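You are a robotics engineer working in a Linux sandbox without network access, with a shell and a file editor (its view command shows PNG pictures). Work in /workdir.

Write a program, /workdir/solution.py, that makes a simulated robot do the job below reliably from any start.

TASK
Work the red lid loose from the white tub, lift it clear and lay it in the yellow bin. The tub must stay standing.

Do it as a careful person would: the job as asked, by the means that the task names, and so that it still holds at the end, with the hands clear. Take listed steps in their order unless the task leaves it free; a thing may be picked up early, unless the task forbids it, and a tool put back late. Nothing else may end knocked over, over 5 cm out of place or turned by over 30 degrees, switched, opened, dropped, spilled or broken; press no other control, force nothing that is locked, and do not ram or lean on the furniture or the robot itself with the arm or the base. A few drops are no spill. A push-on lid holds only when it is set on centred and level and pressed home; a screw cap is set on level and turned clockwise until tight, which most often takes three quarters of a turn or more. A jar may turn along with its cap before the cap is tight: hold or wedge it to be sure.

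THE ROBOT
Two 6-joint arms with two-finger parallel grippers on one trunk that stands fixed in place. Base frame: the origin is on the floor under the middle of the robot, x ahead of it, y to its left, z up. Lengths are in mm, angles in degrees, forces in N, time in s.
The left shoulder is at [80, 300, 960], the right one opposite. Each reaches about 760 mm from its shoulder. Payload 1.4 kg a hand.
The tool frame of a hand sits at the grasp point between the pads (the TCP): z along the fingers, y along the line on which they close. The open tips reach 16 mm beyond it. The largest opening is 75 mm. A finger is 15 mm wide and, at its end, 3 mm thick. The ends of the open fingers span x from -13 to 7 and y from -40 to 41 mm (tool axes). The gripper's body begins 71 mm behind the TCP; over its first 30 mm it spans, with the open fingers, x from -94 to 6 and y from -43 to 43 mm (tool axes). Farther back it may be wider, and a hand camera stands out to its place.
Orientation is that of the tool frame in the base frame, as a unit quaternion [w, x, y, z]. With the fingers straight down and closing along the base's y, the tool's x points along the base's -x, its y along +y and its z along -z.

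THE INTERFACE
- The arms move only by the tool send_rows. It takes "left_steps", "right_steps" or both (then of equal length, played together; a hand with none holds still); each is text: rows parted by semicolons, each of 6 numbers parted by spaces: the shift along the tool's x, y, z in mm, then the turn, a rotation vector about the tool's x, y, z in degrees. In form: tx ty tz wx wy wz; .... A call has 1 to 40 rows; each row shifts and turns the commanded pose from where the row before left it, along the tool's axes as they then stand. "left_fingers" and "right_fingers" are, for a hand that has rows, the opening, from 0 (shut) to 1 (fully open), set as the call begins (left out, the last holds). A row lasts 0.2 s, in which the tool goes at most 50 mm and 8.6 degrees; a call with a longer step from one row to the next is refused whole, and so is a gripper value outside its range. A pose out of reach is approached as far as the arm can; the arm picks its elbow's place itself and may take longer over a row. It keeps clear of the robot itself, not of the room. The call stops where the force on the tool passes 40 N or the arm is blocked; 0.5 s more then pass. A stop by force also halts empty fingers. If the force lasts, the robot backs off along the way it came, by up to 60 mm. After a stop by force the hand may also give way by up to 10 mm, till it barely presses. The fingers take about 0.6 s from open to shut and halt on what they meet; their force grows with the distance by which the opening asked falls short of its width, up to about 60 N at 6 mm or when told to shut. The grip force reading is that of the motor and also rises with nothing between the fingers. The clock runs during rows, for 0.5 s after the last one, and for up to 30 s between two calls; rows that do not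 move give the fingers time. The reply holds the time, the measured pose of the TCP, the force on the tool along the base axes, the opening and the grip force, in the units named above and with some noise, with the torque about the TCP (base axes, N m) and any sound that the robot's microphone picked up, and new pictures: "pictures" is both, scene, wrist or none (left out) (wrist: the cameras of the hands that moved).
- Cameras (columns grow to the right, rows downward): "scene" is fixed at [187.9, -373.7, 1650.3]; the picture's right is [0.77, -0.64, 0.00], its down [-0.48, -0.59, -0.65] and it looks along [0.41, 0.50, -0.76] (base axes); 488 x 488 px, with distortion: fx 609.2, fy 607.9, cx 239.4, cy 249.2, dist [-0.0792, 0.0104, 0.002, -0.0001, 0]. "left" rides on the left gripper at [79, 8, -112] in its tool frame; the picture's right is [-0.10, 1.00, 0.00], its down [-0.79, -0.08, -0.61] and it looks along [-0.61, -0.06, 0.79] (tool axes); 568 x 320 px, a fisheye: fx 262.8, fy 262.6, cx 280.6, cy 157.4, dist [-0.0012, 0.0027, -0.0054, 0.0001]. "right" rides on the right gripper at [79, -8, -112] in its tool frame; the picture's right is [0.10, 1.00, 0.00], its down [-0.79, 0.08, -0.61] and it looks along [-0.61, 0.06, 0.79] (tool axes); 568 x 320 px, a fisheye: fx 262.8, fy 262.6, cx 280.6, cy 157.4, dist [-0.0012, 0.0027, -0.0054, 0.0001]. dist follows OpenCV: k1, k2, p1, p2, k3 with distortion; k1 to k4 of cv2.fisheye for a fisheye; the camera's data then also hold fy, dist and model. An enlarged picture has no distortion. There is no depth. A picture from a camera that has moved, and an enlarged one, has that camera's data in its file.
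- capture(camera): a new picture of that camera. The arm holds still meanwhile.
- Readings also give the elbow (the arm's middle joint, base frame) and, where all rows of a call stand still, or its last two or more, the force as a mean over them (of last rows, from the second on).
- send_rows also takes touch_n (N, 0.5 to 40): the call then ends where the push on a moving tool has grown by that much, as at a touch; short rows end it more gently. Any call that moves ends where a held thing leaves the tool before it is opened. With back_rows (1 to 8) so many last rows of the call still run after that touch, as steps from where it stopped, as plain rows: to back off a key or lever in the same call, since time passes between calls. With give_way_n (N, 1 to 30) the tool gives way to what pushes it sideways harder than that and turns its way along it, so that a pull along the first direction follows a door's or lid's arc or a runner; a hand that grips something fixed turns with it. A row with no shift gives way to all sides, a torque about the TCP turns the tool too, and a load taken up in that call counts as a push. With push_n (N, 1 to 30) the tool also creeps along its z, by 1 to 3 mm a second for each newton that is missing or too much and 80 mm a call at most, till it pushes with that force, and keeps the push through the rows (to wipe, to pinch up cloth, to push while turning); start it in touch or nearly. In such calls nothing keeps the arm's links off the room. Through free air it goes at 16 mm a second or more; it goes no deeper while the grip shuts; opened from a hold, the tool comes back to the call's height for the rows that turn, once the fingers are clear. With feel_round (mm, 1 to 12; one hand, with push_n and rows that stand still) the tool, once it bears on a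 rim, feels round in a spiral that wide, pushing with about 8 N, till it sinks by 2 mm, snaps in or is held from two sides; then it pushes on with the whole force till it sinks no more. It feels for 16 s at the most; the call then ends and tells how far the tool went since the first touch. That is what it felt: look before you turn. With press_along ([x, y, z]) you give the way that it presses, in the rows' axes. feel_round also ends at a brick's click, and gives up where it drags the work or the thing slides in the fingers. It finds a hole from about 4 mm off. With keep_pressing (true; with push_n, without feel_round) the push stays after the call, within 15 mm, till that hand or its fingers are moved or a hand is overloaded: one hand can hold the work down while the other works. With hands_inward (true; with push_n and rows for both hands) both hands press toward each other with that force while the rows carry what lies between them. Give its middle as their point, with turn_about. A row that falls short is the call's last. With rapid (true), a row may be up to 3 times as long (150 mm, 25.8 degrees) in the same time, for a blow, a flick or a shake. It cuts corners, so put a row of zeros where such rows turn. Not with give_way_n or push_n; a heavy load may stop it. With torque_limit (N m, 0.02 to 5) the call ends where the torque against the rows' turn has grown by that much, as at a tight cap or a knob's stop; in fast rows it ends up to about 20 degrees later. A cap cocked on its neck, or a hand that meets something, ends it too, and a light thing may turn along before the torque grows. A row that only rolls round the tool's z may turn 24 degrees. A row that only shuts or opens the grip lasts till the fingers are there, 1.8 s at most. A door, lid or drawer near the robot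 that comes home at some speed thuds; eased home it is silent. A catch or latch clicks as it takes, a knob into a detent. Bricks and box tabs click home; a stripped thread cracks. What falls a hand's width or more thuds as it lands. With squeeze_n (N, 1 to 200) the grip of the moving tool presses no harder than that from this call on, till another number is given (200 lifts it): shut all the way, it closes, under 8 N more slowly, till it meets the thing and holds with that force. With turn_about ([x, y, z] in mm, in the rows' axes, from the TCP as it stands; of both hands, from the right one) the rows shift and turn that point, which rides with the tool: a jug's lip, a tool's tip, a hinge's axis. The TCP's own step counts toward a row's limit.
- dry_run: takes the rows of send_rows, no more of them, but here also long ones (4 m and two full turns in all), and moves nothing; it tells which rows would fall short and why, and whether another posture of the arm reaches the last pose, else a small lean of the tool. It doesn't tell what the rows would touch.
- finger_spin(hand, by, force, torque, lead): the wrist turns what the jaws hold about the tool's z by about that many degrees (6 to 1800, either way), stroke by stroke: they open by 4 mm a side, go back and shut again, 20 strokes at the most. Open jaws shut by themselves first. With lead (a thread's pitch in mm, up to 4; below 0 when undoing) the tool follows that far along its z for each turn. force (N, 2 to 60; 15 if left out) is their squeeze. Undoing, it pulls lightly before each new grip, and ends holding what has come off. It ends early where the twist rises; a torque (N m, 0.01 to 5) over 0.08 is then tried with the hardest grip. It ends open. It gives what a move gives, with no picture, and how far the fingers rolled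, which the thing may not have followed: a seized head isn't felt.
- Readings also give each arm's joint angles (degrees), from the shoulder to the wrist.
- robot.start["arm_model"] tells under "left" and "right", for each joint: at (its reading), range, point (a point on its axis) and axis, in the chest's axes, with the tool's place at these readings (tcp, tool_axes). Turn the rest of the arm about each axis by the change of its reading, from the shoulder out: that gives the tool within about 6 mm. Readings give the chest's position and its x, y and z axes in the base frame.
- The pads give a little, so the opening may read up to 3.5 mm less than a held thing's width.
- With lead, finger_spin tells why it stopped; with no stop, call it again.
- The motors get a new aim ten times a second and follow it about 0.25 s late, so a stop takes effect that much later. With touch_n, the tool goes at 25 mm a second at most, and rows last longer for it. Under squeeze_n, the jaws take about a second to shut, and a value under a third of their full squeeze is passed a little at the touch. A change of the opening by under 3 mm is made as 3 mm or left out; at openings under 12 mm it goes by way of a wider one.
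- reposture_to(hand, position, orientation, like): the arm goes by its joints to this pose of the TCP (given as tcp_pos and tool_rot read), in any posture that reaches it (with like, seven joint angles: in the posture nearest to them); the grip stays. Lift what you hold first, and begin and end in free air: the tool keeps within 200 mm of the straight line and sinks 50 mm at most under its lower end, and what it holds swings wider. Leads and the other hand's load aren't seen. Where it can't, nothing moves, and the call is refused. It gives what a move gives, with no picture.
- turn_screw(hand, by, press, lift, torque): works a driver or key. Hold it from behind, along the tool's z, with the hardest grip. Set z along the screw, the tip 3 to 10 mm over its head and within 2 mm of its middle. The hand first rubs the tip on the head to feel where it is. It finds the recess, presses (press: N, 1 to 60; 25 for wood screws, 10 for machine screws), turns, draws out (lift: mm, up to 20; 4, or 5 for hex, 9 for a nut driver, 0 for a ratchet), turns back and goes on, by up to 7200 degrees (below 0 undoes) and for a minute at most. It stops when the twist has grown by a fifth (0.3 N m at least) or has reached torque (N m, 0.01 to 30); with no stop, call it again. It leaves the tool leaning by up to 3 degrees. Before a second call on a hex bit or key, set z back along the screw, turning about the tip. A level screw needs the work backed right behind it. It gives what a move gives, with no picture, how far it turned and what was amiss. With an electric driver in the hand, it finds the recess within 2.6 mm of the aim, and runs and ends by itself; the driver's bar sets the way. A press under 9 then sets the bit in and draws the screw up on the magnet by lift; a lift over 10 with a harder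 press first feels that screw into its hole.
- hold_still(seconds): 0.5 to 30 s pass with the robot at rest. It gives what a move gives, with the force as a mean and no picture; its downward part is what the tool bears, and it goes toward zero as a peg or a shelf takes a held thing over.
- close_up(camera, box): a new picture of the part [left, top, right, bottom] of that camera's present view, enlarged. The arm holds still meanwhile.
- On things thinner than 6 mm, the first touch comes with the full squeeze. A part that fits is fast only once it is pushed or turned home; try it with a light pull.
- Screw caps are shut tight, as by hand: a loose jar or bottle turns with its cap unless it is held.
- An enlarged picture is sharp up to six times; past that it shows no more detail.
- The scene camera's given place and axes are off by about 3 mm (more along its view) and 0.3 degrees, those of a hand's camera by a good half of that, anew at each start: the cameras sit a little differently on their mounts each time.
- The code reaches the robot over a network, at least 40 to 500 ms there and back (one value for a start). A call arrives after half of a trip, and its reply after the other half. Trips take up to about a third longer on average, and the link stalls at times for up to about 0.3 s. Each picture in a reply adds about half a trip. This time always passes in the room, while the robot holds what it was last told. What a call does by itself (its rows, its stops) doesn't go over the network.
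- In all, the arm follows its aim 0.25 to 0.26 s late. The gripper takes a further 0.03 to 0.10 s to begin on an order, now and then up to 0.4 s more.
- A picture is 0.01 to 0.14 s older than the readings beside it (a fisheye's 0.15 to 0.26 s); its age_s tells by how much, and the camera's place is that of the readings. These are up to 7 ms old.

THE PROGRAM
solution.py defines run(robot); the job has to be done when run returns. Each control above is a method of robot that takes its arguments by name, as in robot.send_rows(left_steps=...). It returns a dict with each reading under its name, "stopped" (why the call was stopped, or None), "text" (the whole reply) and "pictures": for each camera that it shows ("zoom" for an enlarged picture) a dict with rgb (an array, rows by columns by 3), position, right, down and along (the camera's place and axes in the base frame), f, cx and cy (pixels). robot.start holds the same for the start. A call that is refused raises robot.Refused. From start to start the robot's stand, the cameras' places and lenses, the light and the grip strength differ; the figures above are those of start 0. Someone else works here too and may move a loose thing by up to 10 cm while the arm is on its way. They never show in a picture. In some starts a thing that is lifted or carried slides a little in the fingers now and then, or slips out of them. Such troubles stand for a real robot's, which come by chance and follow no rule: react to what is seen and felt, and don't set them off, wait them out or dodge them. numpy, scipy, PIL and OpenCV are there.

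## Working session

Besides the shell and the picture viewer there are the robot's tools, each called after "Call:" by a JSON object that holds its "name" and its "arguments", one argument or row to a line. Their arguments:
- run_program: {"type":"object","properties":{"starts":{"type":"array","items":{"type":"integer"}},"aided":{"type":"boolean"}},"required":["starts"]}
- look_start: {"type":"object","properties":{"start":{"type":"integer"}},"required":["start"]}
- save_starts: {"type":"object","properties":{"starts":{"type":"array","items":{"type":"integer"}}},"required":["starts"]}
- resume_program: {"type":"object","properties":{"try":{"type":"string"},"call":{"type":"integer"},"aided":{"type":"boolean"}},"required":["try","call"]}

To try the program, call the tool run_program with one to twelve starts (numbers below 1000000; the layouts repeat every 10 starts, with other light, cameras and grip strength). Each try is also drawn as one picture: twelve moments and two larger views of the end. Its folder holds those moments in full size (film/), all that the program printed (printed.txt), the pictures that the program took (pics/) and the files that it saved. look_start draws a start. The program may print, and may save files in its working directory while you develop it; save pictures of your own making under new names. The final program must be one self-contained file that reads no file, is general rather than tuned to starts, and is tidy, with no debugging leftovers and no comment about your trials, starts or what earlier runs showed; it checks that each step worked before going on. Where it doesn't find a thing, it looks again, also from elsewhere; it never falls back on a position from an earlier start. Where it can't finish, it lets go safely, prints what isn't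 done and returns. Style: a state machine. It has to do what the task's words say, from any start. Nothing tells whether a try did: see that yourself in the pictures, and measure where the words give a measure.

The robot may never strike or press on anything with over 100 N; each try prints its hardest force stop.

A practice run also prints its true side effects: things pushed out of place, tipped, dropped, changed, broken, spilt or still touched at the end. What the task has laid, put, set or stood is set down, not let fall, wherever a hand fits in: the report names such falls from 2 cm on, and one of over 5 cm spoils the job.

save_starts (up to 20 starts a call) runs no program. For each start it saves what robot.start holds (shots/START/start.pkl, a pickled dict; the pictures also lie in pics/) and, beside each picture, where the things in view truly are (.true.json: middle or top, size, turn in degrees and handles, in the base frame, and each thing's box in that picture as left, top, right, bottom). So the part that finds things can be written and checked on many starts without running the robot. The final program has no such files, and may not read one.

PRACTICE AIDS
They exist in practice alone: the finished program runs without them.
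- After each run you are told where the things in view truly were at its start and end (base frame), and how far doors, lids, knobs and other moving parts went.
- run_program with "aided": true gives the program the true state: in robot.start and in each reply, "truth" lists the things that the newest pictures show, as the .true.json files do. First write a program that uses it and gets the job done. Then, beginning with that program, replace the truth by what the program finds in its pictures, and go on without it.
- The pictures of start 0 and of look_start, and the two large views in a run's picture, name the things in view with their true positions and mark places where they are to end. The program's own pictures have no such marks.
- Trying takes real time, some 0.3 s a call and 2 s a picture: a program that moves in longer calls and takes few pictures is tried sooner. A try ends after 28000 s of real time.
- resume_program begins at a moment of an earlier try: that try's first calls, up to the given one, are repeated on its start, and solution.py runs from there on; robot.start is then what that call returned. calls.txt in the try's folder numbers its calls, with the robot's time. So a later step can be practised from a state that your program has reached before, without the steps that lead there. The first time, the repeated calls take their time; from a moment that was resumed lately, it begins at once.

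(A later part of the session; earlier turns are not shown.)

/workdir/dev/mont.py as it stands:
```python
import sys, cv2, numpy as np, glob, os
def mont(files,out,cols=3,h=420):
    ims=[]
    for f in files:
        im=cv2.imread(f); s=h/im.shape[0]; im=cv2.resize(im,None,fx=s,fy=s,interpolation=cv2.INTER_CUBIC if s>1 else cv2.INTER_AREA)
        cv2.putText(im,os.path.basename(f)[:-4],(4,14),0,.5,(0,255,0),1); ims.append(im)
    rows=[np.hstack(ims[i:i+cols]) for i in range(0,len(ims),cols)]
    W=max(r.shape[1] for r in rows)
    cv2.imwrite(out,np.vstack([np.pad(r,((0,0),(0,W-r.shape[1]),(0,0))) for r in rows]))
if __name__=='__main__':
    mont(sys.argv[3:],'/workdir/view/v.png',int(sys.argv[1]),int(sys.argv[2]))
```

Call:
{"name": "run_program", "arguments": {
  "starts": [0],
  "aided": true
}}

```text
start 0: the program ran to its end; ended at 72 s after 36 calls; force stops 0; side effects: none; picture: runs/008_start0/film.png
truly, at the start (base frame, mm): stock tub middle [600.0, 100.0, 850.0], turned 90.0 degrees; dispatch bin middle [640.0, -170.0, 840.0], turned 90.0 degrees; stock tub lid middle [600.0, 100.0, 898.0], turned 90.0 degrees; cut lining piece middle [659.0, 411.0, 800.0], its own corners [[805.0, 264.0, 800.0], [786.0, 564.0, 800.0], [523.0, 554.0, 800.0], [541.0, 254.0, 800.0]], 100% lying open; top thread cupboard drawer middle [621.0, 350.0, 630.0], slid to 0.0 (shut 0.0, open 308.0); impulse sealer cord middle [698.0, -552.0, 895.0]
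truly, at the end (base frame, mm): stock tub middle [608.0, 104.0, 850.0], turned 94.0 degrees; dispatch bin middle [637.0, -170.0, 840.0], turned 91.0 degrees; stock tub lid middle [649.0, -163.0, 809.0], turned 40.0 degrees; cut lining piece middle [660.0, 431.0, 800.0], its own corners [[805.0, 284.0, 800.0], [787.0, 583.0, 800.0], [524.0, 574.0, 800.0], [541.0, 274.0, 800.0]], 100% lying open; top thread cupboard drawer middle [621.0, 350.0, 630.0], slid to 0.0 (shut 0.0, open 308.0); impulse sealer cord middle [698.0, -552.0, 895.0]
truly, parts that move: top thread cupboard drawer slides from 0 (shut) to 308 (open) mm: 0 at the start, 0 to 0 on the way, 0 at the end
] tilt 5 yaw 92.0  lid [600. 107. 908.] tilt 5 yaw 92.0 
[24] t46.3 w60 l p[598.3 184.  876.9] e[26.3 42.6  1.4] r[ 0.5 -2.4  9.4] F[ 4.7 11.6 -1.8] T[0.41, -0.12, 0.04] w58.6 g0.0
          tub [604. 108. 863.] tilt 5 yaw 92.0  lid [600. 108. 911.] tilt 5 yaw 92.0 
[25] t47.9 more l p[596.4 184.3 879.3] e[24.4 42.9  3.8] r[ 0.5 -3.8  8.8] F[ 3.2 11.3 -0.7] T[0.6, -0.17, 0.19] w67.2 g0.1
     | heard: pop
          tub [604. 109. 866.] tilt 6 yaw 93.0  lid [599. 109. 916.] tilt 7 yaw 92.0 
[26] t51.8 unload l p[601.1 189.3 881.7] e[-2.9 -0.2  1.6] r[ 0.3 -2.  -0.8] F[-1.6  0.7  1. ] T[0.3, -0.04, 0.23] w67.3 g0.0
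[26] t51.8 unload r p[561.3  32.7 919. ] e[0.5 0.9 8.1] r[ 0.8 -2.   0.1] F[ 2.8  1.4 -2.3] T[0.16, -0.04, 0.03] w10.0 g60.1
          tub [608. 104. 850.] tilt 0 yaw 94.0  lid [601. 108. 918.] tilt 6 yaw 92.0 
[27] t55.3 lift r p[560.6  33.4 948.2] e[-0.2  1.6 -7.7] r[-0.4  0.3  0.2] F[ 3.5  1.6 -3.2] T[0.03, -0.08, 0.07] w10.0 g60.6
[27] t55.3 lift l p[602.  192.9 882.3] e[-2.3 -6.6  2.2] r[ 0.4 -1.7 -0.7] F[-2.2 -1.4  1.5] T[0.06, -0.13, 0.05] w67.6 g0.1
          tub [608. 104. 850.] tilt 0 yaw 94.0  lid [600. 108. 943.] tilt 4 yaw 92.0 
[28] t57.1 away l p[604.7 257.7 909.9] e[ -1.7  -1.8 -10.2] r[0.2 0.8 0.2] F[-0.2 -0.6 -2.7] T[0.08, -0.08, 0.07] w67.6 g0.1
[29] t59.9 travel r p[ 588.6 -172.   999. ] e[-1.6  2.4 -1. ] r[-0.4 -0.1  0.7] F[-4.7 -1.6 -1.3] T[-0.02, -0.03, 0.04] w10.0 g59.4
          tub [608. 104. 850.] tilt 0 yaw 94.0  lid [ 657. -157.  954.] tilt 31 yaw 42.0 
[30] t62.7  r p[ 589.7 -171.3  945.9] e[-0.5  3.1  5.9] r[-0.4 -0.1  0.7] F[0.4 0.4 2.3] T[-0.04, 0.1, 0.1] w10.0 g59.9
          tub [608. 104. 850.] tilt 0 yaw 94.0  lid [ 659. -157.  900.] tilt 31 yaw 42.0 
[31] t65.7  r p[ 590.  -171.7  894.9] e[-0.2  2.7  4.9] r[-0.4 -0.2  0.6] F[0.4 0.4 2.3] T[-0.01, 0.13, 0.07] w10.0 g60.3
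          tub [608. 104. 850.] tilt 0 yaw 94.0  lid [ 659. -158.  849.] tilt 32 yaw 41.0 
[32] t67.8 open r p[ 590.  -172.4  894.5] e[-0.2  2.   4.5] r[-0.1 -0.1  0.4] F[-0.8  0.3  1.2] T[-0.05, 0.04, 0.04] w30.1 g0.1
          tub [608. 104. 850.] tilt 0 yaw 94.0  lid [ 657. -159.  843.] tilt 29 yaw 41.0 
[33] t70.1 back r p[ 541.6 -178.2  919.5] e[ 1.5  0.5 -3.2] r[-0.2 -0.3  0.3] F[ 5.2  1.5 -1.3] T[-0.04, -0.03, 0.09] w30.1 g0.0
          tub [608. 104. 850.] tilt 0 yaw 94.0  lid [ 649. -163.  809.] tilt 0 yaw 40.0 
[34] t71.5 back r p[ 537.9 -178.5  973.8] e[-2.2  0.2 -8.9] r[-0.6  0.6  0.3] F[ 1.3  0.1 -3.6] T[0.0, -0.12, 0.1] w30.1 g0.0
```

```bash
cd /workdir/runs/008_start0/pics; grep -v ' r p' ../printed.txt | sed -n '7,40p' | cut -c1-130; ls *.png | tr '\n' ' '; python3 /workdir/dev/mont.py 4 260 $(ls *_right.png | tail -n +2)  *_zoom.png $(ls *_left.png | tail -n 3)
```

```text
          tub [604. 105. 852.] tilt 2 yaw 91.0  lid [602. 105. 900.] tilt 2 yaw 91.0 
[7] t18.4 touch l p[604.  189.5 880.1] e[-1.6  1.6  3.9] r[ 0.3 -0.1 -0.2] F[-2.4  0.3  0.6] T[0.01, 0.0, -0.06] w0.0 g46.0
[8] t21.0 N5 l p[602.6 186.5 880. ] e[10.4 16.7  1.8] r[ 0.1 -0.3  3.7] F[ 6.2  4.3 -2.5] T[0.01, -0.02, 0.01] w0.0 g45.5
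          tub [604. 106. 852.] tilt 2 yaw 91.0  lid [602. 106. 900.] tilt 2 yaw 91.0 
[9] t22.7 w16 l p[603.1 186.7 884. ] e[10.9 16.9  5.8] r[-0.3 -0.6  3.6] F[-0.9  3.6  1.4] T[0.05, -0.04, 0.02] w16.1 g0.0
          tub [604. 105. 853.] tilt 2 yaw 91.0  lid [602. 106. 900.] tilt 2 yaw 91.0 
[10] t24.2 w20 l p[602.9 186.6 882.1] e[10.7 16.8  3.9] r[ 0.1 -1.   3.8] F[ 2.6  4.4 -1.3] T[0.0, -0.01, 0.04] w19.9 g0.0
          tub [604. 105. 853.] tilt 3 yaw 91.0  lid [602. 106. 900.] tilt 3 yaw 91.0 
[11] t25.9 w24 l p[602.4 186.4 880. ] e[10.2 16.6  1.8] r[ 0.2 -0.4  3.5] F[ 2.6  4.4 -0.9] T[-0.01, 0.0, 0.08] w23.8 g0.0
[12] t27.3 w28 l p[602.3 186.6 879.9] e[10.1 16.8  1.7] r[ 0.  -0.2  3.8] F[ 1.8  4.8 -0.6] T[-0.01, -0.07, 0.02] w27.6 g0.0
          tub [604. 105. 854.] tilt 3 yaw 91.0  lid [602. 106. 901.] tilt 3 yaw 91.0 
[13] t29.1 N7 l p[601.7 185.7 878.6] e[14.4 23.2  1.1] r[ 0.1 -0.3  5.3] F[ 4.7  5.8 -1.1] T[0.14, -0.01, -0.01] w27.8 g0.0
          tub [604. 105. 853.] tilt 3 yaw 91.0  lid [602. 106. 900.] tilt 3 yaw 91.0 
[14] t30.7 w32 l p[601.5 185.9 877.3] e[14.2 23.4 -0.2] r[0.1 0.2 5.2] F[0.6 6.1 0.1] T[0.0, -0.07, 0.11] w31.5 g0.0
[15] t32.1 w36 l p[601.3 185.7 875.5] e[14.  23.2 -2. ] r[0.1 0.5 5.2] F[-1.   6.1 -1.2] T[-0.03, -0.08, 0.07] w36.3 g0.1
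          tub [604. 105. 853.] tilt 3 yaw 91.0  lid [602. 106. 901.] tilt 3 yaw 91.0 
[16] t33.8 N9 l p[600.4 185.  875.5] e[18.1 29.8 -1.4] r[0.1 0.4 6.9] F[-2.1  6.7  1.1] T[0.15, -0.02, 0.07] w36.3 g0.1
[17] t35.2 w40 l p[600.6 185.1 873.6] e[18.3 29.9 -3.3] r[0.3 0.3 7. ] F[ 2.5  7.4 -1.4] T[0.12, -0.01, 0.03] w40.0 g0.0
          tub [603. 105. 853.] tilt 3 yaw 91.0  lid [601. 106. 901.] tilt 3 yaw 91.0 
[18] t36.6 w44 l p[600.7 185.2 873. ] e[18.4 30.  -3.9] r[0.3 0.2 7.1] F[ 0.7  6.8 -0.9] T[0.11, -0.07, 0.05] w43.9 g0.2
          tub [603. 105. 853.] tilt 3 yaw 91.0  lid [601. 107. 901.] tilt 3 yaw 91.0 
[19] t38.4 N11 l p[600.3 184.3 872.3] e[23.3 36.2 -3.9] r[ 0.7 -0.1  8.6] F[ 3.   8.7 -1.1] T[0.23, -0.04, 0.0] w43.8 g0.0
          tub [603. 106. 853.] tilt 3 yaw 92.0  lid [601. 107. 901.] tilt 3 yaw 91.0 
[20] t39.8 w48 l p[600.1 184.2 872.8] e[23.1 36.1 -3.4] r[ 0.8 -0.9  8.6] F[ 3.9 10.1 -1.4] T[0.38, -0.03, 0.25] w47.1 g0.1
          tub [603. 106. 855.] tilt 3 yaw 92.0  lid [601. 107. 902.] tilt 3 yaw 92.0 
[21] t41.4 w52 l p[599.5 184.1 873.6] e[22.5 36.  -2.6] r[ 0.8 -1.8  8.4] F[ 1.   8.2 -0.7] T[0.41, -0.19, 0.03] w50.9 g0.0
          tub [603. 106. 857.] tilt 3 yaw 92.0  lid [600. 107. 905.] tilt 3 yaw 92.0 
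[22] t43.2 N13 l p[599.  183.9 874.1] e[27.  42.5 -1.4] r[ 0.6 -1.6  9.9] F[ 2.4 10.5 -1.1] T[0.25, -0.17, 0.03] w51.4 g0.1
          tub [603. 106. 858.] tilt 4 yaw 92.0  lid [600. 107. 906.] tilt 4 yaw 92.0 
[23] t44.9 w56 l p[598.7 183.6 875.5] e[26.7 42.2  0. ] r[ 0.6 -2.1  9.8] F[-0.2 11.7  0.2] T[0.59, -0.1, 0.51] w55.5 g0.1
          tub [604. 107. 861.] tilt 5 yaw 92.0  lid [600. 107. 908.] tilt 5 yaw 92.0 
[24] t46.3 w60 l p[598.3 184.  876.9] e[26.3 42.6  1.4] r[ 0.5 -2.4  9.4] F[ 4.7 11.6 -1.8] T[0.41, -0.12, 0.04] w58.6 g0.0
          tub [604. 108. 863.] tilt 5 yaw 92.0  lid [600. 108. 911.] tilt 5 yaw 92.0 
[25] t47.9 more l p[596.4 184.3 879.3] e[24.4 42.9  3.8] r[ 0.5 -3.8  8.8] F[ 3.2 11.3 -0.7] T[0.6, -0.17, 0.19] w67.2 g0.1
000_left.png 000_right.png 000_scene.png 002_left.png 002_right.png 002_scene.png 003_left.png 003_right.png 003_scene.png 004_left.png 004_right.png 005_right.png 007_right.png 008_left.png 031_left.png 032_left.png 032_right.png 034_left.png 034_right.png 034_scene.png 036_right.png 036_scene.png 037_zoom.png 038_right.png 038_scene.png 039_right.png 039_scene.png 040_right.png 040_scene.png 041_right.png 041_scene.png 042_right.png 042_scene.png 043_zoom.png 
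```

View /workdir/view/v.png

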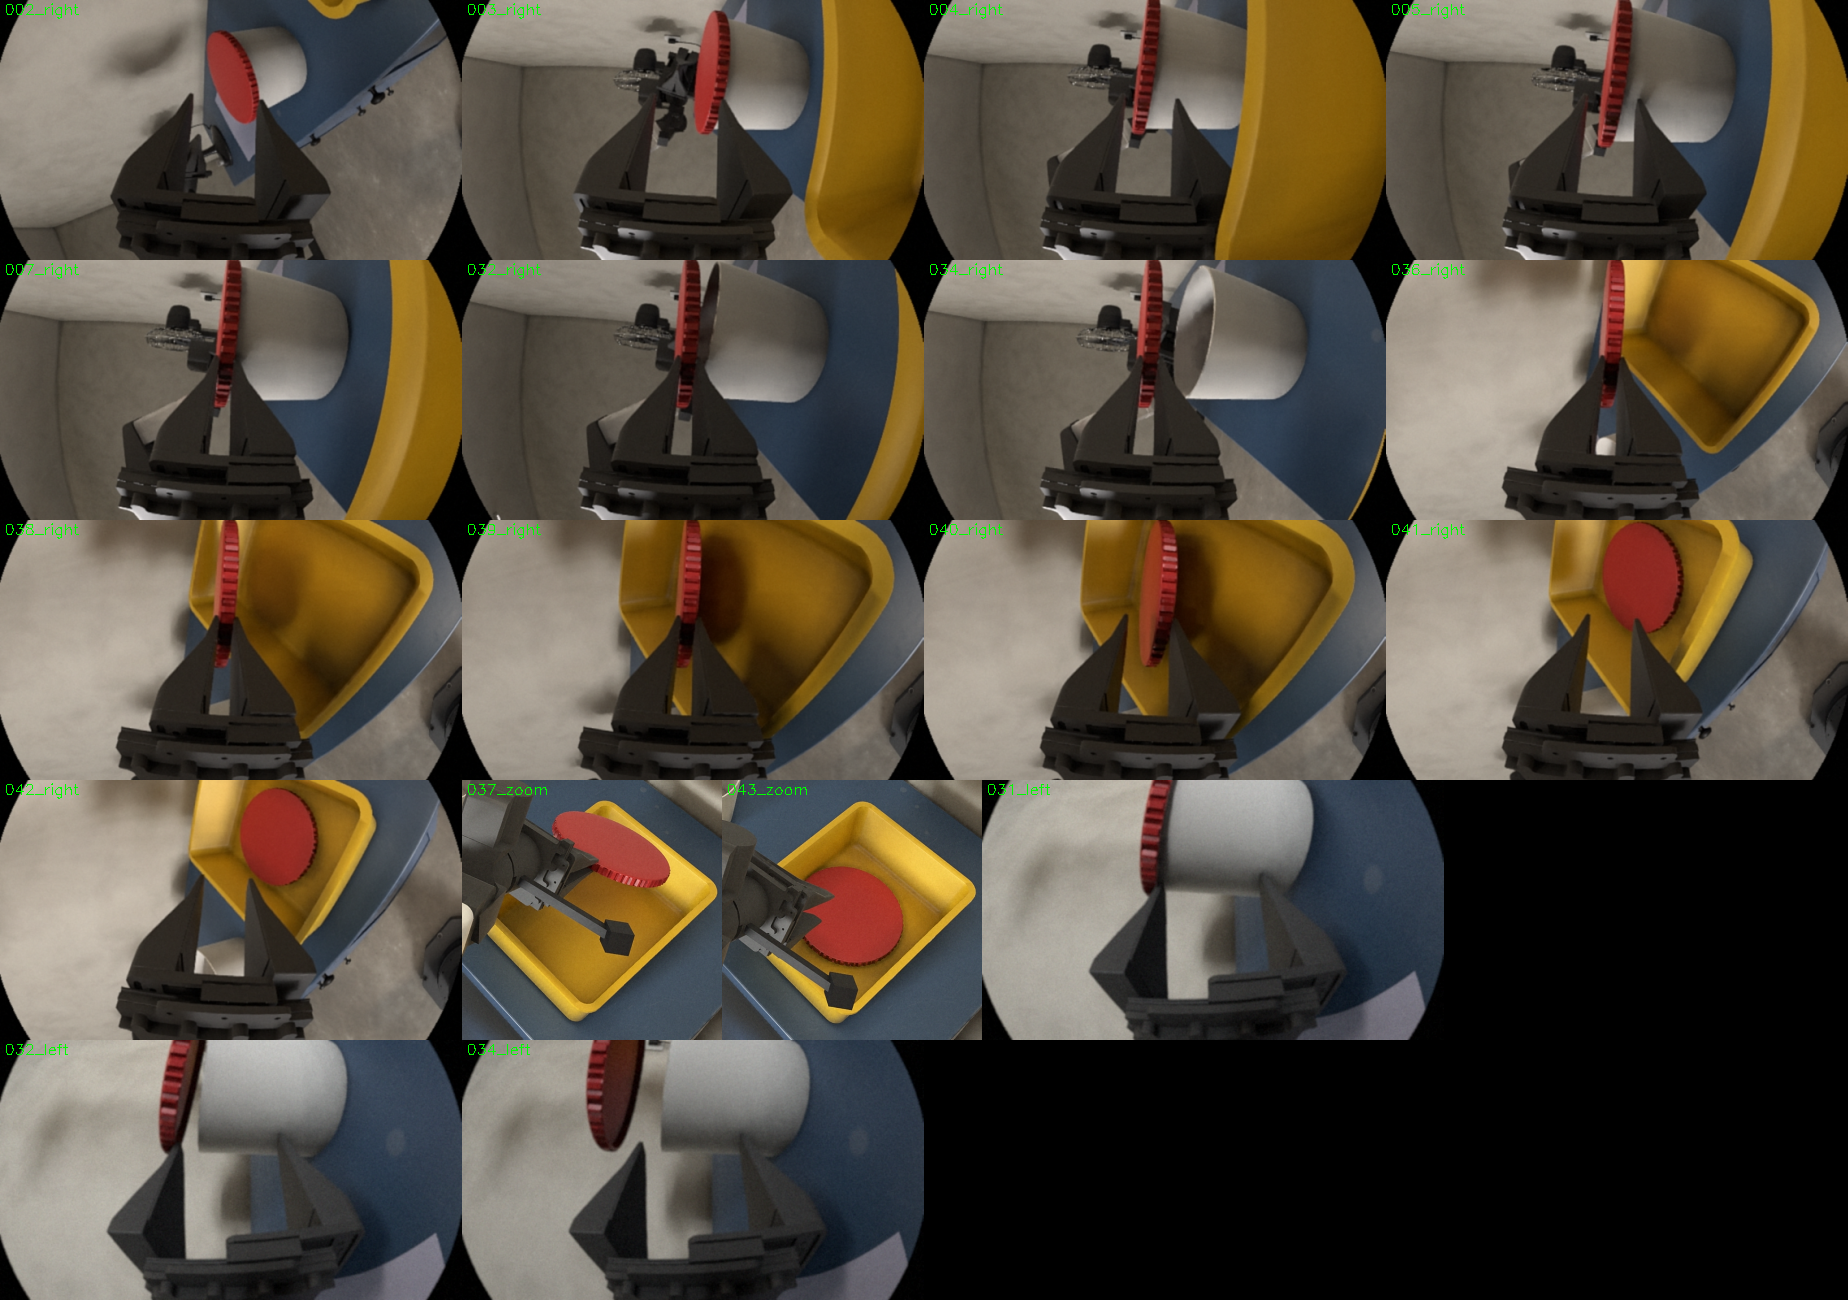

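Call:
{"name": "save_starts", "arguments": {
  "starts": [20,21,22,23,24,25,26,27,28,29,30,31,32,33,34,35,36,37,38,39]
}}

```text
shots/20: start.pkl, pics/000_scene.true.json, pics/000_right.true.json, pics/000_left.true.json
shots/21: start.pkl, pics/000_scene.true.json, pics/000_right.true.json, pics/000_left.true.json
shots/22: start.pkl, pics/000_scene.true.json, pics/000_right.true.json, pics/000_left.true.json
shots/23: start.pkl, pics/000_scene.true.json, pics/000_right.true.json, pics/000_left.true.json
shots/24: start.pkl, pics/000_scene.true.json, pics/000_right.true.json, pics/000_left.true.json
shots/25: start.pkl, pics/000_scene.true.json, pics/000_right.true.json, pics/000_left.true.json
shots/26: start.pkl, pics/000_scene.true.json, pics/000_right.true.json, pics/000_left.true.json
shots/27: start.pkl, pics/000_scene.true.json, pics/000_right.true.json, pics/000_left.true.json
shots/28: start.pkl, pics/000_scene.true.json, pics/000_right.true.json, pics/000_left.true.json
shots/29: start.pkl, pics/000_scene.true.json, pics/000_right.true.json, pics/000_left.true.json
shots/30: start.pkl, pics/000_scene.true.json, pics/000_right.true.json, pics/000_left.true.json
shots/31: start.pkl, pics/000_scene.true.json, pics/000_right.true.json, pics/000_left.true.json
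shots/32: start.pkl, pics/000_scene.true.json, pics/000_right.true.json, pics/000_left.true.json
shots/33: start.pkl, pics/000_scene.true.json, pics/000_right.true.json, pics/000_left.true.json
shots/34: start.pkl, pics/000_scene.true.json, pics/000_right.true.json, pics/000_left.true.json
shots/35: start.pkl, pics/000_scene.true.json, pics/000_right.true.json, pics/000_left.true.json
shots/36: start.pkl, pics/000_scene.true.json, pics/000_right.true.json, pics/000_left.true.json
shots/37: start.pkl, pics/000_scene.true.json, pics/000_right.true.json, pics/000_left.true.json
shots/38: start.pkl, pics/000_scene.true.json, pics/000_right.true.json, pics/000_left.true.json
shots/39: start.pkl, pics/000_scene.true.json, pics/000_right.true.json, pics/000_left.true.json
```

```bash
cd /workdir/dev; cat > col.py <<'E'
import cv2, numpy as np, glob
def masks(rgb):
    f=cv2.GaussianBlur(rgb.astype(np.float32),(0,0),0.7)
    r,g,b=f[...,0],f[...,1],f[...,2]
    red=(r-np.maximum(g,b)>0.33*r+4)&(g-b<0.25*(r-b))&(r>28)
    yel=(np.minimum(r,g)-b>0.5*np.minimum(r,g)+4)&(g-b>0.45*(r-b))&(r>0.95*g)&(r>35)
    return red,yel
if __name__=='__main__':
    out=[]
    for s in range(40):
        im=cv2.imread(f'../shots/{s}/pics/000_scene.png'); red,yel=masks(im[...,::-1])
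        o=im//3; o[red]=(0,0,255); o[yel]=(0,255,255)
        out.append(cv2.resize(o,(200,200),interpolation=cv2.INTER_AREA))
    A=np.vstack([np.hstack(out[i:i+8]) for i in range(0,40,8)])
    out=[]
    for f in sorted(glob.glob('../runs/008_start0/pics/*_right.png'))[1:13]+sorted(glob.glob('../runs/008_start0/pics/*_left.png'))[1:5]:
        im=cv2.imread(f); red,yel=masks(im[...,::-1])
        o=im//2; o[red]=(0,0,255); o[yel]=(0,255,255)
        out.append(cv2.resize(o,(400,225),interpolation=cv2.INTER_AREA))
    cv2.imwrite('../view/v.png',np.vstack([A]+[np.hstack(out[i:i+4]) for i in range(0,16,4)]))
E
python3 col.py
```

```text
(no output)
```

View /workdir/view/v.png

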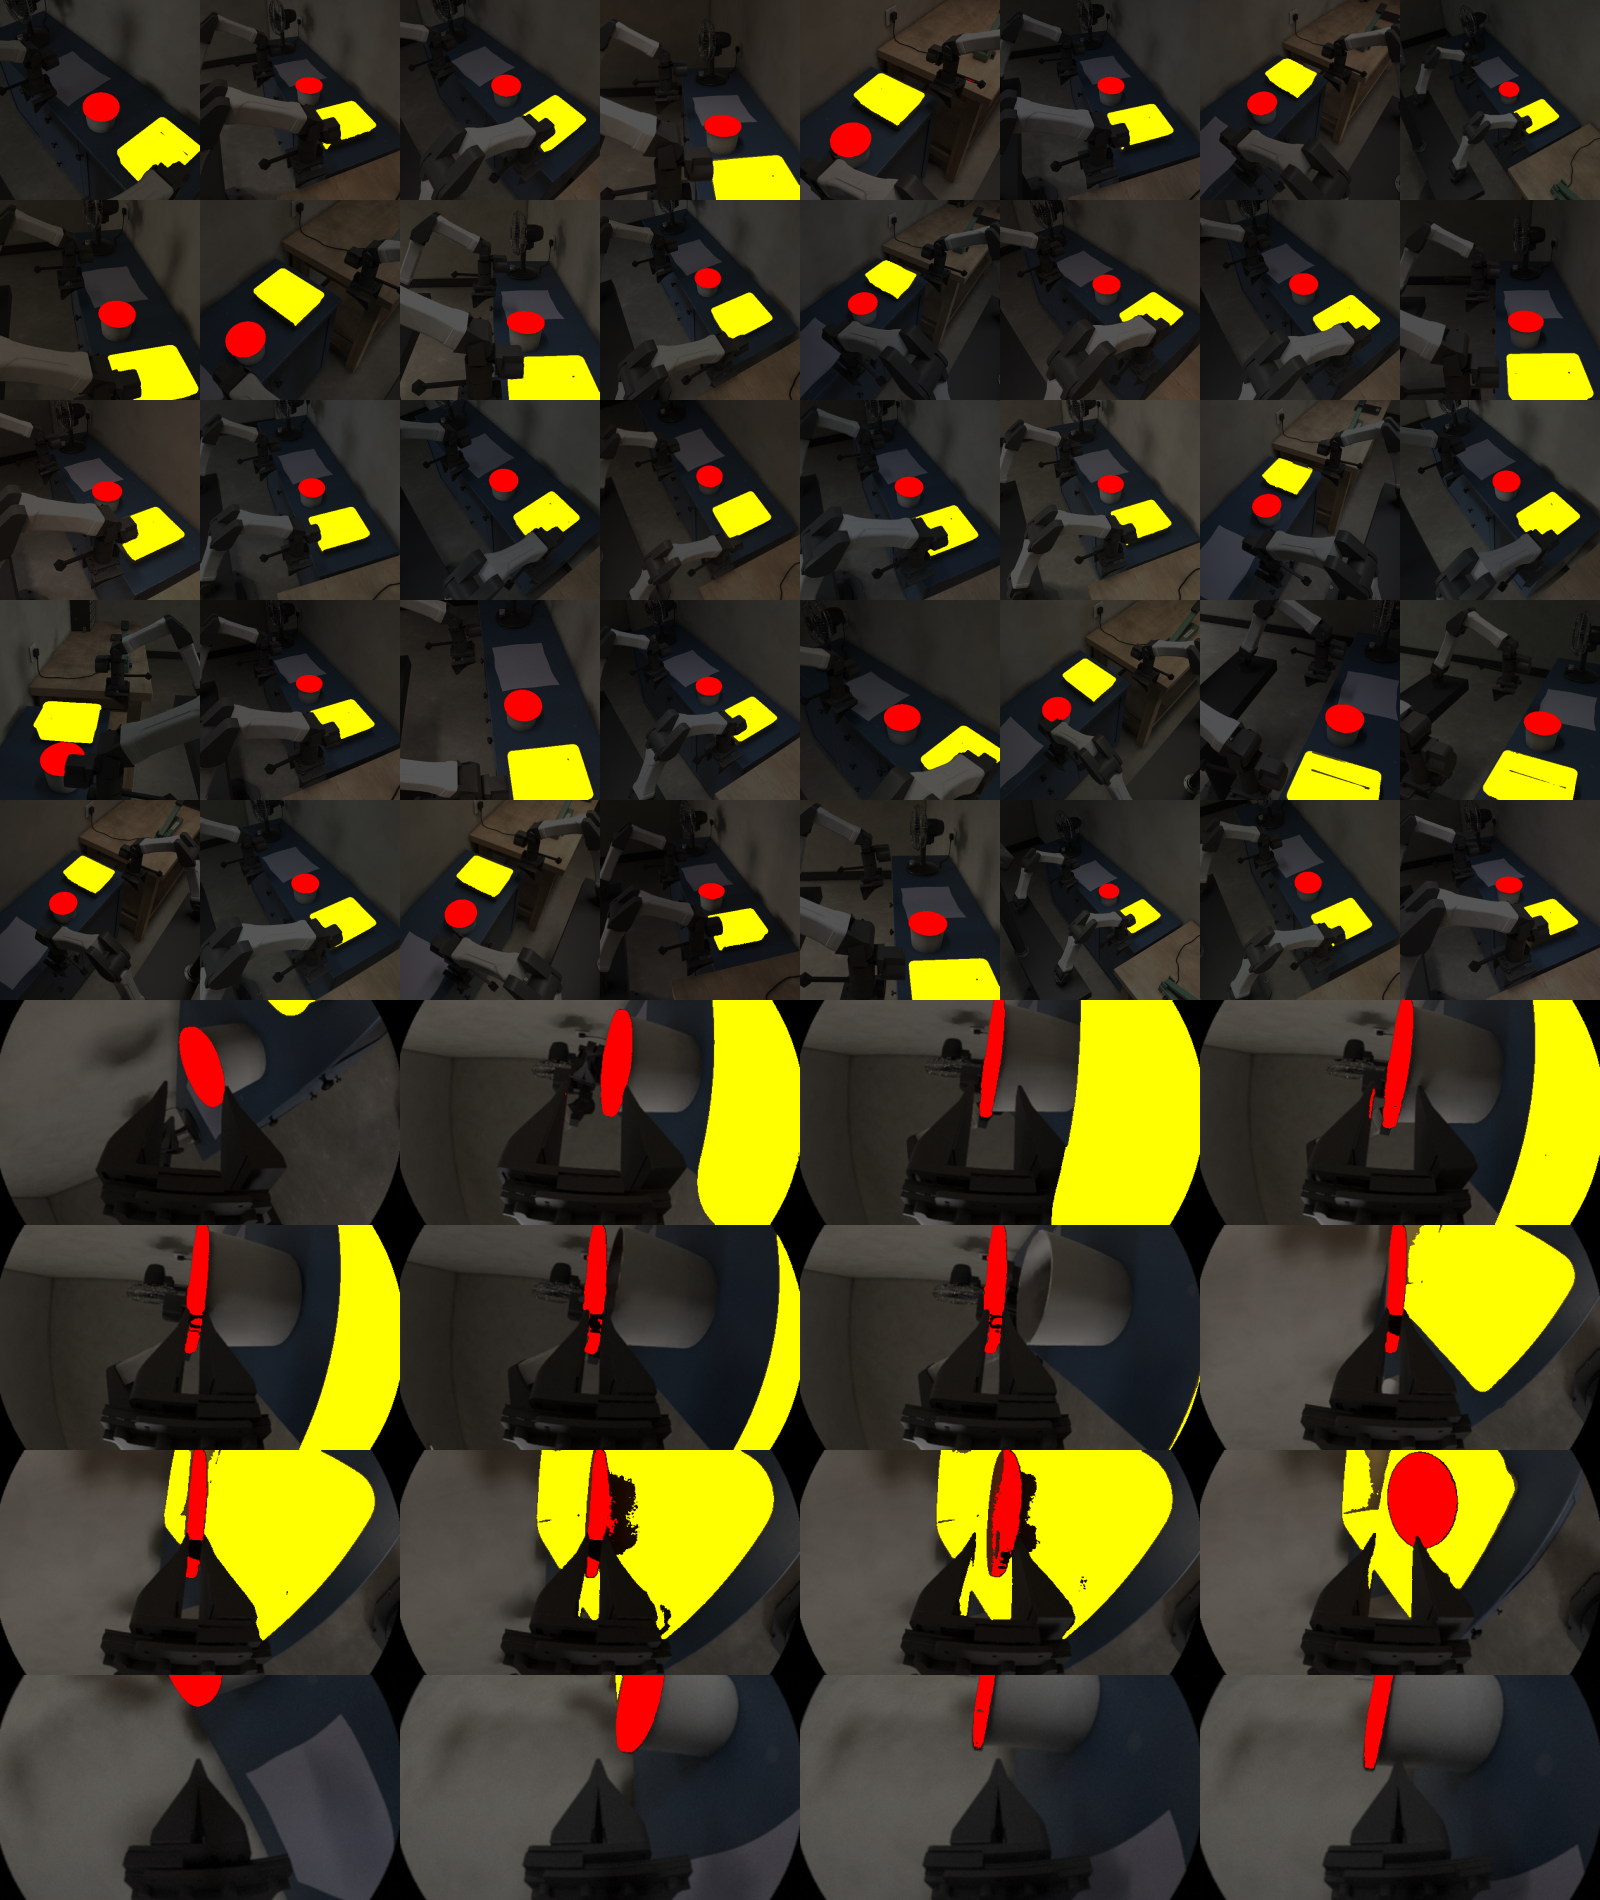

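```bash
cd /workdir; ls; ls dev; cat dev/lib.py
```

```text
dev
pics
runs
shots
solution.py
start0
view
col.py
e1.py
e2.py
e3.py
e4.py
e5.py
e6.py
geo.py
kin.py
lib.py
mont.py
stiff.py
t1.py
import numpy as np, cv2, pickle
from scipy.spatial.transform import Rotation as Rot
np.set_printoptions(precision=1,suppress=True,linewidth=200)
def frame(head,pitch,roll):
    h,p=np.radians([head,pitch])
    z=np.array([np.cos(h)*np.cos(p),np.sin(h)*np.cos(p),-np.sin(p)])
    y=np.array([-np.sin(h),np.cos(h),0]); x=np.cross(y,z)
    return np.c_[x,y,z]@Rot.from_euler('z',roll,degrees=True).as_matrix()
def qmat(q): return Rot.from_quat([q[1],q[2],q[3],q[0]]).as_matrix()
def unit(h): return np.array([np.cos(np.radians(h)),np.sin(np.radians(h)),0])
class Bot:
    def __init__(s,robot):
        s.r=robot; s.last=dict(robot.start); s.cmd={h:s.meas(h) for h in('left','right')}; s.truth={}; s.n=0; s.am=robot.start.get('arm_model') or pickle.load(open('/workdir/shots/0/start.pkl','rb'))['arm_model']
        s.take(robot.start)
    def take(s,rep):
        s.last.update(rep)
        tr=rep.get('truth')
        if tr:
            for t in (tr['things'] if isinstance(tr,dict) and 'things' in tr else tr):
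                if isinstance(t,dict): s.truth[t['name']]=t
        return rep
    def meas(s,h): return np.array(s.last[h+'_tcp_pos'],float),qmat(s.last[h+'_tool_rot'])
    def rows(s,h,p,R,n):
        p0,R0=s.cmd[h]; rv=Rot.from_matrix(R0.T@R).as_rotvec()/n; dR=Rot.from_rotvec(rv).as_matrix()
        out=[]; Rk=R0
        for k in range(n):
            out.append(np.r_[Rk.T@(p-p0)/n,np.degrees(rv)]); Rk=Rk@dR
        return out
    def go(s,tg,mm=30,deg=6,still=0,fingers={},tag='',**kw):
        tg={h:(np.array(s.cmd[h][0] if p is None else p,float),s.cmd[h][1] if R is None else R) for h,(p,R) in tg.items()}
        n=1
        for h,(p,R) in tg.items():
            p0,R0=s.cmd[h]
            n=max(n,int(np.ceil(np.linalg.norm(p-p0)/mm)),int(np.ceil(np.degrees(Rot.from_matrix(R0.T@R).magnitude())/deg)))
        n=min(n,40-still)
        for h,(p,R) in tg.items():
            kw[h+'_steps']='; '.join(' '.join('%.3f'%v for v in r) for r in s.rows(h,p,R,n)+[np.zeros(6)]*still)
            if h in fingers: kw[h+'_fingers']=fingers[h]
        rep=s.take(s.r.send_rows(**kw)); s.n+=1
        for h in tg: s.cmd[h]=tg[h]
        s.show(tag,tg,rep)
        if 'out of reach' in rep['text']: raise RuntimeError('short')
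        if rep['stopped']:
            for h in tg: s.cmd[h]=s.meas(h)
        return rep
    def show(s,tag,hs,rep):
        for h in hs:
            p,R=s.meas(h); pc,Rc=s.cmd[h]
            print(f"[{s.n}] t{rep['t']:.1f} {tag} {h[0]} p{p} e{p-pc} r{np.degrees(Rot.from_matrix(R@Rc.T).as_rotvec())} F{np.array(s.last[h+'_force'])} T{s.last[h+'_wrist_torque']} w{s.last[h+'_width']} g{s.last[h+'_gripper_force']}")
        if rep['stopped']: print('     STOP',rep['stopped'])
        for l in rep['text'].split('\n'):
            if not l.startswith(('t:','left_','right_','chest','truth','left joints','right joints')) and l.strip(): print('     |',l[:300])
        if rep.get('truth'): s.tr()
    def tr(s):
        o=''
        for k in('stock tub','stock tub lid'):
            t=s.truth.get(k)
            if t: o+=f" {k[-3:]} {np.array(t['centre'])} tilt {t.get('tilt')} yaw {t.get('yaw')} {({a:b for a,b in t.items() if a not in('name','centre','tilt','yaw','foot_top_z','size','box')} or '')}"
        if o!=getattr(s,'o',''): print('        ',o)
        s.o=o
    def zoom(s,P,half=60,cam='scene'):
        c=s.r.start['pictures']['scene'] if 'scene' in s.r.start.get('pictures',{}) else s.sc
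        d=np.array(P)-c['position']; u=c['cx']+c['f']*(d@c['right'])/(d@c['along']); v=c['cy']+c['f']*(d@c['down'])/(d@c['along'])
        return s.take(s.r.close_up(camera=cam,box=[int(max(0,u-half)),int(max(0,v-half)),int(min(487,u+half)),int(min(487,v+half))]))
Z=lambda z:np.array([0,0,float(z)])
def settle(b,h,p,R,n=2,**kw):
    for i in range(n):
        pm,Rm=b.meas(h); pc,Rc=b.cmd[h]
        if np.linalg.norm(pm-p)<1.2: break
        b.go({h:(pc+(p-pm),R@Rm.T@Rc)},mm=4,tag='settle',**kw)
def nudge(b,d,**kw):
    return b.go({h:(b.cmd[h][0]+v,None) for h,v in d.items()},**kw)
from scipy.optimize import least_squares
IDX=[0,1,3,4,5,6]; KP=np.array([80,80,80,10,10,10.])
def fk(m,q,jac=False):
    R=np.eye(3); t=np.zeros(3); A=[];P=[]
    for i in IDX:
        a=np.array(m['axis'][i]); a=a/np.linalg.norm(a); p=np.array(m['point'][i])
        A.append(R@a); P.append(R@p+t)
        Ri=Rot.from_rotvec(a*np.radians(q[i]-m['at'][i])).as_matrix()
        t=t+R@(p-Ri@p); R=R@Ri
    pos=R@np.array(m['tcp'])+t
    RR=Rot.from_matrix(R@np.array(m['tool_axes']).T).as_matrix()
    if jac: return np.array([np.r_[np.cross(a,pos-p)/1000,a] for a,p in zip(A,P)]).T
    return pos+[0,0,960],RR
def loaded(b,h,p,R,F,at=(0,0,16)):
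    """command that makes the tool push with F while resting at p,R"""
    m=b.am[h]; q=np.array(b.last[h+'_joint angles'],float)
    J=fk(m,q,True); w=np.r_[F,np.cross(R@np.array(at)/1000,F)]
    q2=q.copy(); q2[IDX]+=np.degrees(J.T@w/KP)
    p0,R0=fk(m,q); p1,R1=fk(m,q2)
    return p+p1-p0,R1@R0.T@R
def ik(m,pos,R,q0):
    q=np.array(q0,float); lo,hi=np.array(m['range'])[IDX].T
    for i in range(60):
        p,RR=fk(m,q); e=np.r_[(pos-p)/1000,Rot.from_matrix(R@RR.T).as_rotvec()*.2]
        if np.linalg.norm(e)<1e-5: break
        J=fk(m,q,True); J[3:]*=.2
        dq=np.degrees(J.T@np.linalg.solve(J@J.T+1e-5*np.eye(6),e))
        q[IDX]=np.clip(q[IDX]+dq*min(1,15/np.abs(dq).max()),lo+1,hi-1)
    return q,np.linalg.norm(e)*1000
def travel(b,tg,fingers={},tag='travel',step=5,**kw):
    Q={}
    for h,(p,R) in tg.items():
        m=b.am[h]; q0,_=ik(m,*b.cmd[h],b.last[h+'_joint angles']); q1,e=ik(m,np.array(p,float),R,q0)
        if e>1: print('IK FAIL',h,e,q1)
        Q[h]=(q0,q1)
    n=int(np.ceil(max(np.abs(a-c).max() for a,c in Q.values())/step))
    while True:
        rows={}
        for h,(q0,q1) in Q.items():
            P=[b.cmd[h]]+[fk(b.am[h],q0+(q1-q0)*k/n) for k in range(1,n+1)]
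            rows[h]=np.array([np.r_[a[1].T@(c[0]-a[0]),np.degrees(Rot.from_matrix(a[1].T@c[1]).as_rotvec())] for a,c in zip(P,P[1:])])
        if all(np.linalg.norm(r[:,:3],axis=1).max()<40 and np.linalg.norm(r[:,3:],axis=1).max()<8 for r in rows.values()): break
        n+=1
    for h in tg:
        kw[h+'_steps']='; '.join(' '.join('%.3f'%v for v in r) for r in rows[h])
        if h in fingers: kw[h+'_fingers']=fingers[h]
    rep=b.take(b.r.send_rows(**kw)); b.n+=1
    for h in tg: b.cmd[h]=fk(b.am[h],Q[h][1])
    b.show(tag,tg,rep)
    if 'out of reach' in rep['text']: raise RuntimeError('short')
    return rep
def hpr(R):
    z=R[:,2]; p=np.degrees(np.arcsin(np.clip(-z[2],-1,1))); h=np.degrees(np.arctan2(z[1],z[0])) if p<85 else 0.
    D=frame(h,p,0).T@R
    return np.array([h,p,np.degrees(np.arctan2(D[1,0],D[0,0]))])
def track(m,poses,q):
    worst=0; Q=[]
    for p,R in poses:
        q,e=ik(m,p,R,q); worst=max(worst,e); Q.append(q)
    return np.array(Q),worst
def curve(p0,R0,p1,R1,n):
    a0,a1=hpr(R0),hpr(R1)
    return [(p0+(p1-p0)*k/n,frame(*(a0+(a1-a0)*k/n))) for k in range(1,n+1)]
def travel(b,tg,fingers={},tag='travel',**kw):
    n=2
    while True:
        rows={}; PP={}
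        for h,(p,R) in tg.items():
            P=PP[h]=[b.cmd[h]]+curve(*b.cmd[h],np.array(p,float),R,n)
            rows[h]=np.array([np.r_[a[1].T@(c[0]-a[0]),np.degrees(Rot.from_matrix(a[1].T@c[1]).as_rotvec())] for a,c in zip(P,P[1:])])
        if all(np.linalg.norm(r[:,:3],axis=1).max()<35 and np.linalg.norm(r[:,3:],axis=1).max()<7 for r in rows.values()): break
        n+=1
    for h in tg:
        Q,e=track(b.am[h],PP[h],b.last[h+'_joint angles'])
        if e>1: print('IK FAIL',h,e)
        kw[h+'_steps']='; '.join(' '.join('%.3f'%v for v in r) for r in rows[h])
        if h in fingers: kw[h+'_fingers']=fingers[h]
    rep=b.take(b.r.send_rows(**kw)); b.n+=1
    for h in tg: b.cmd[h]=PP[h][-1]
    b.show(tag,tg,rep)
    if 'out of reach' in rep['text']: raise RuntimeError('short')
    return rep
```

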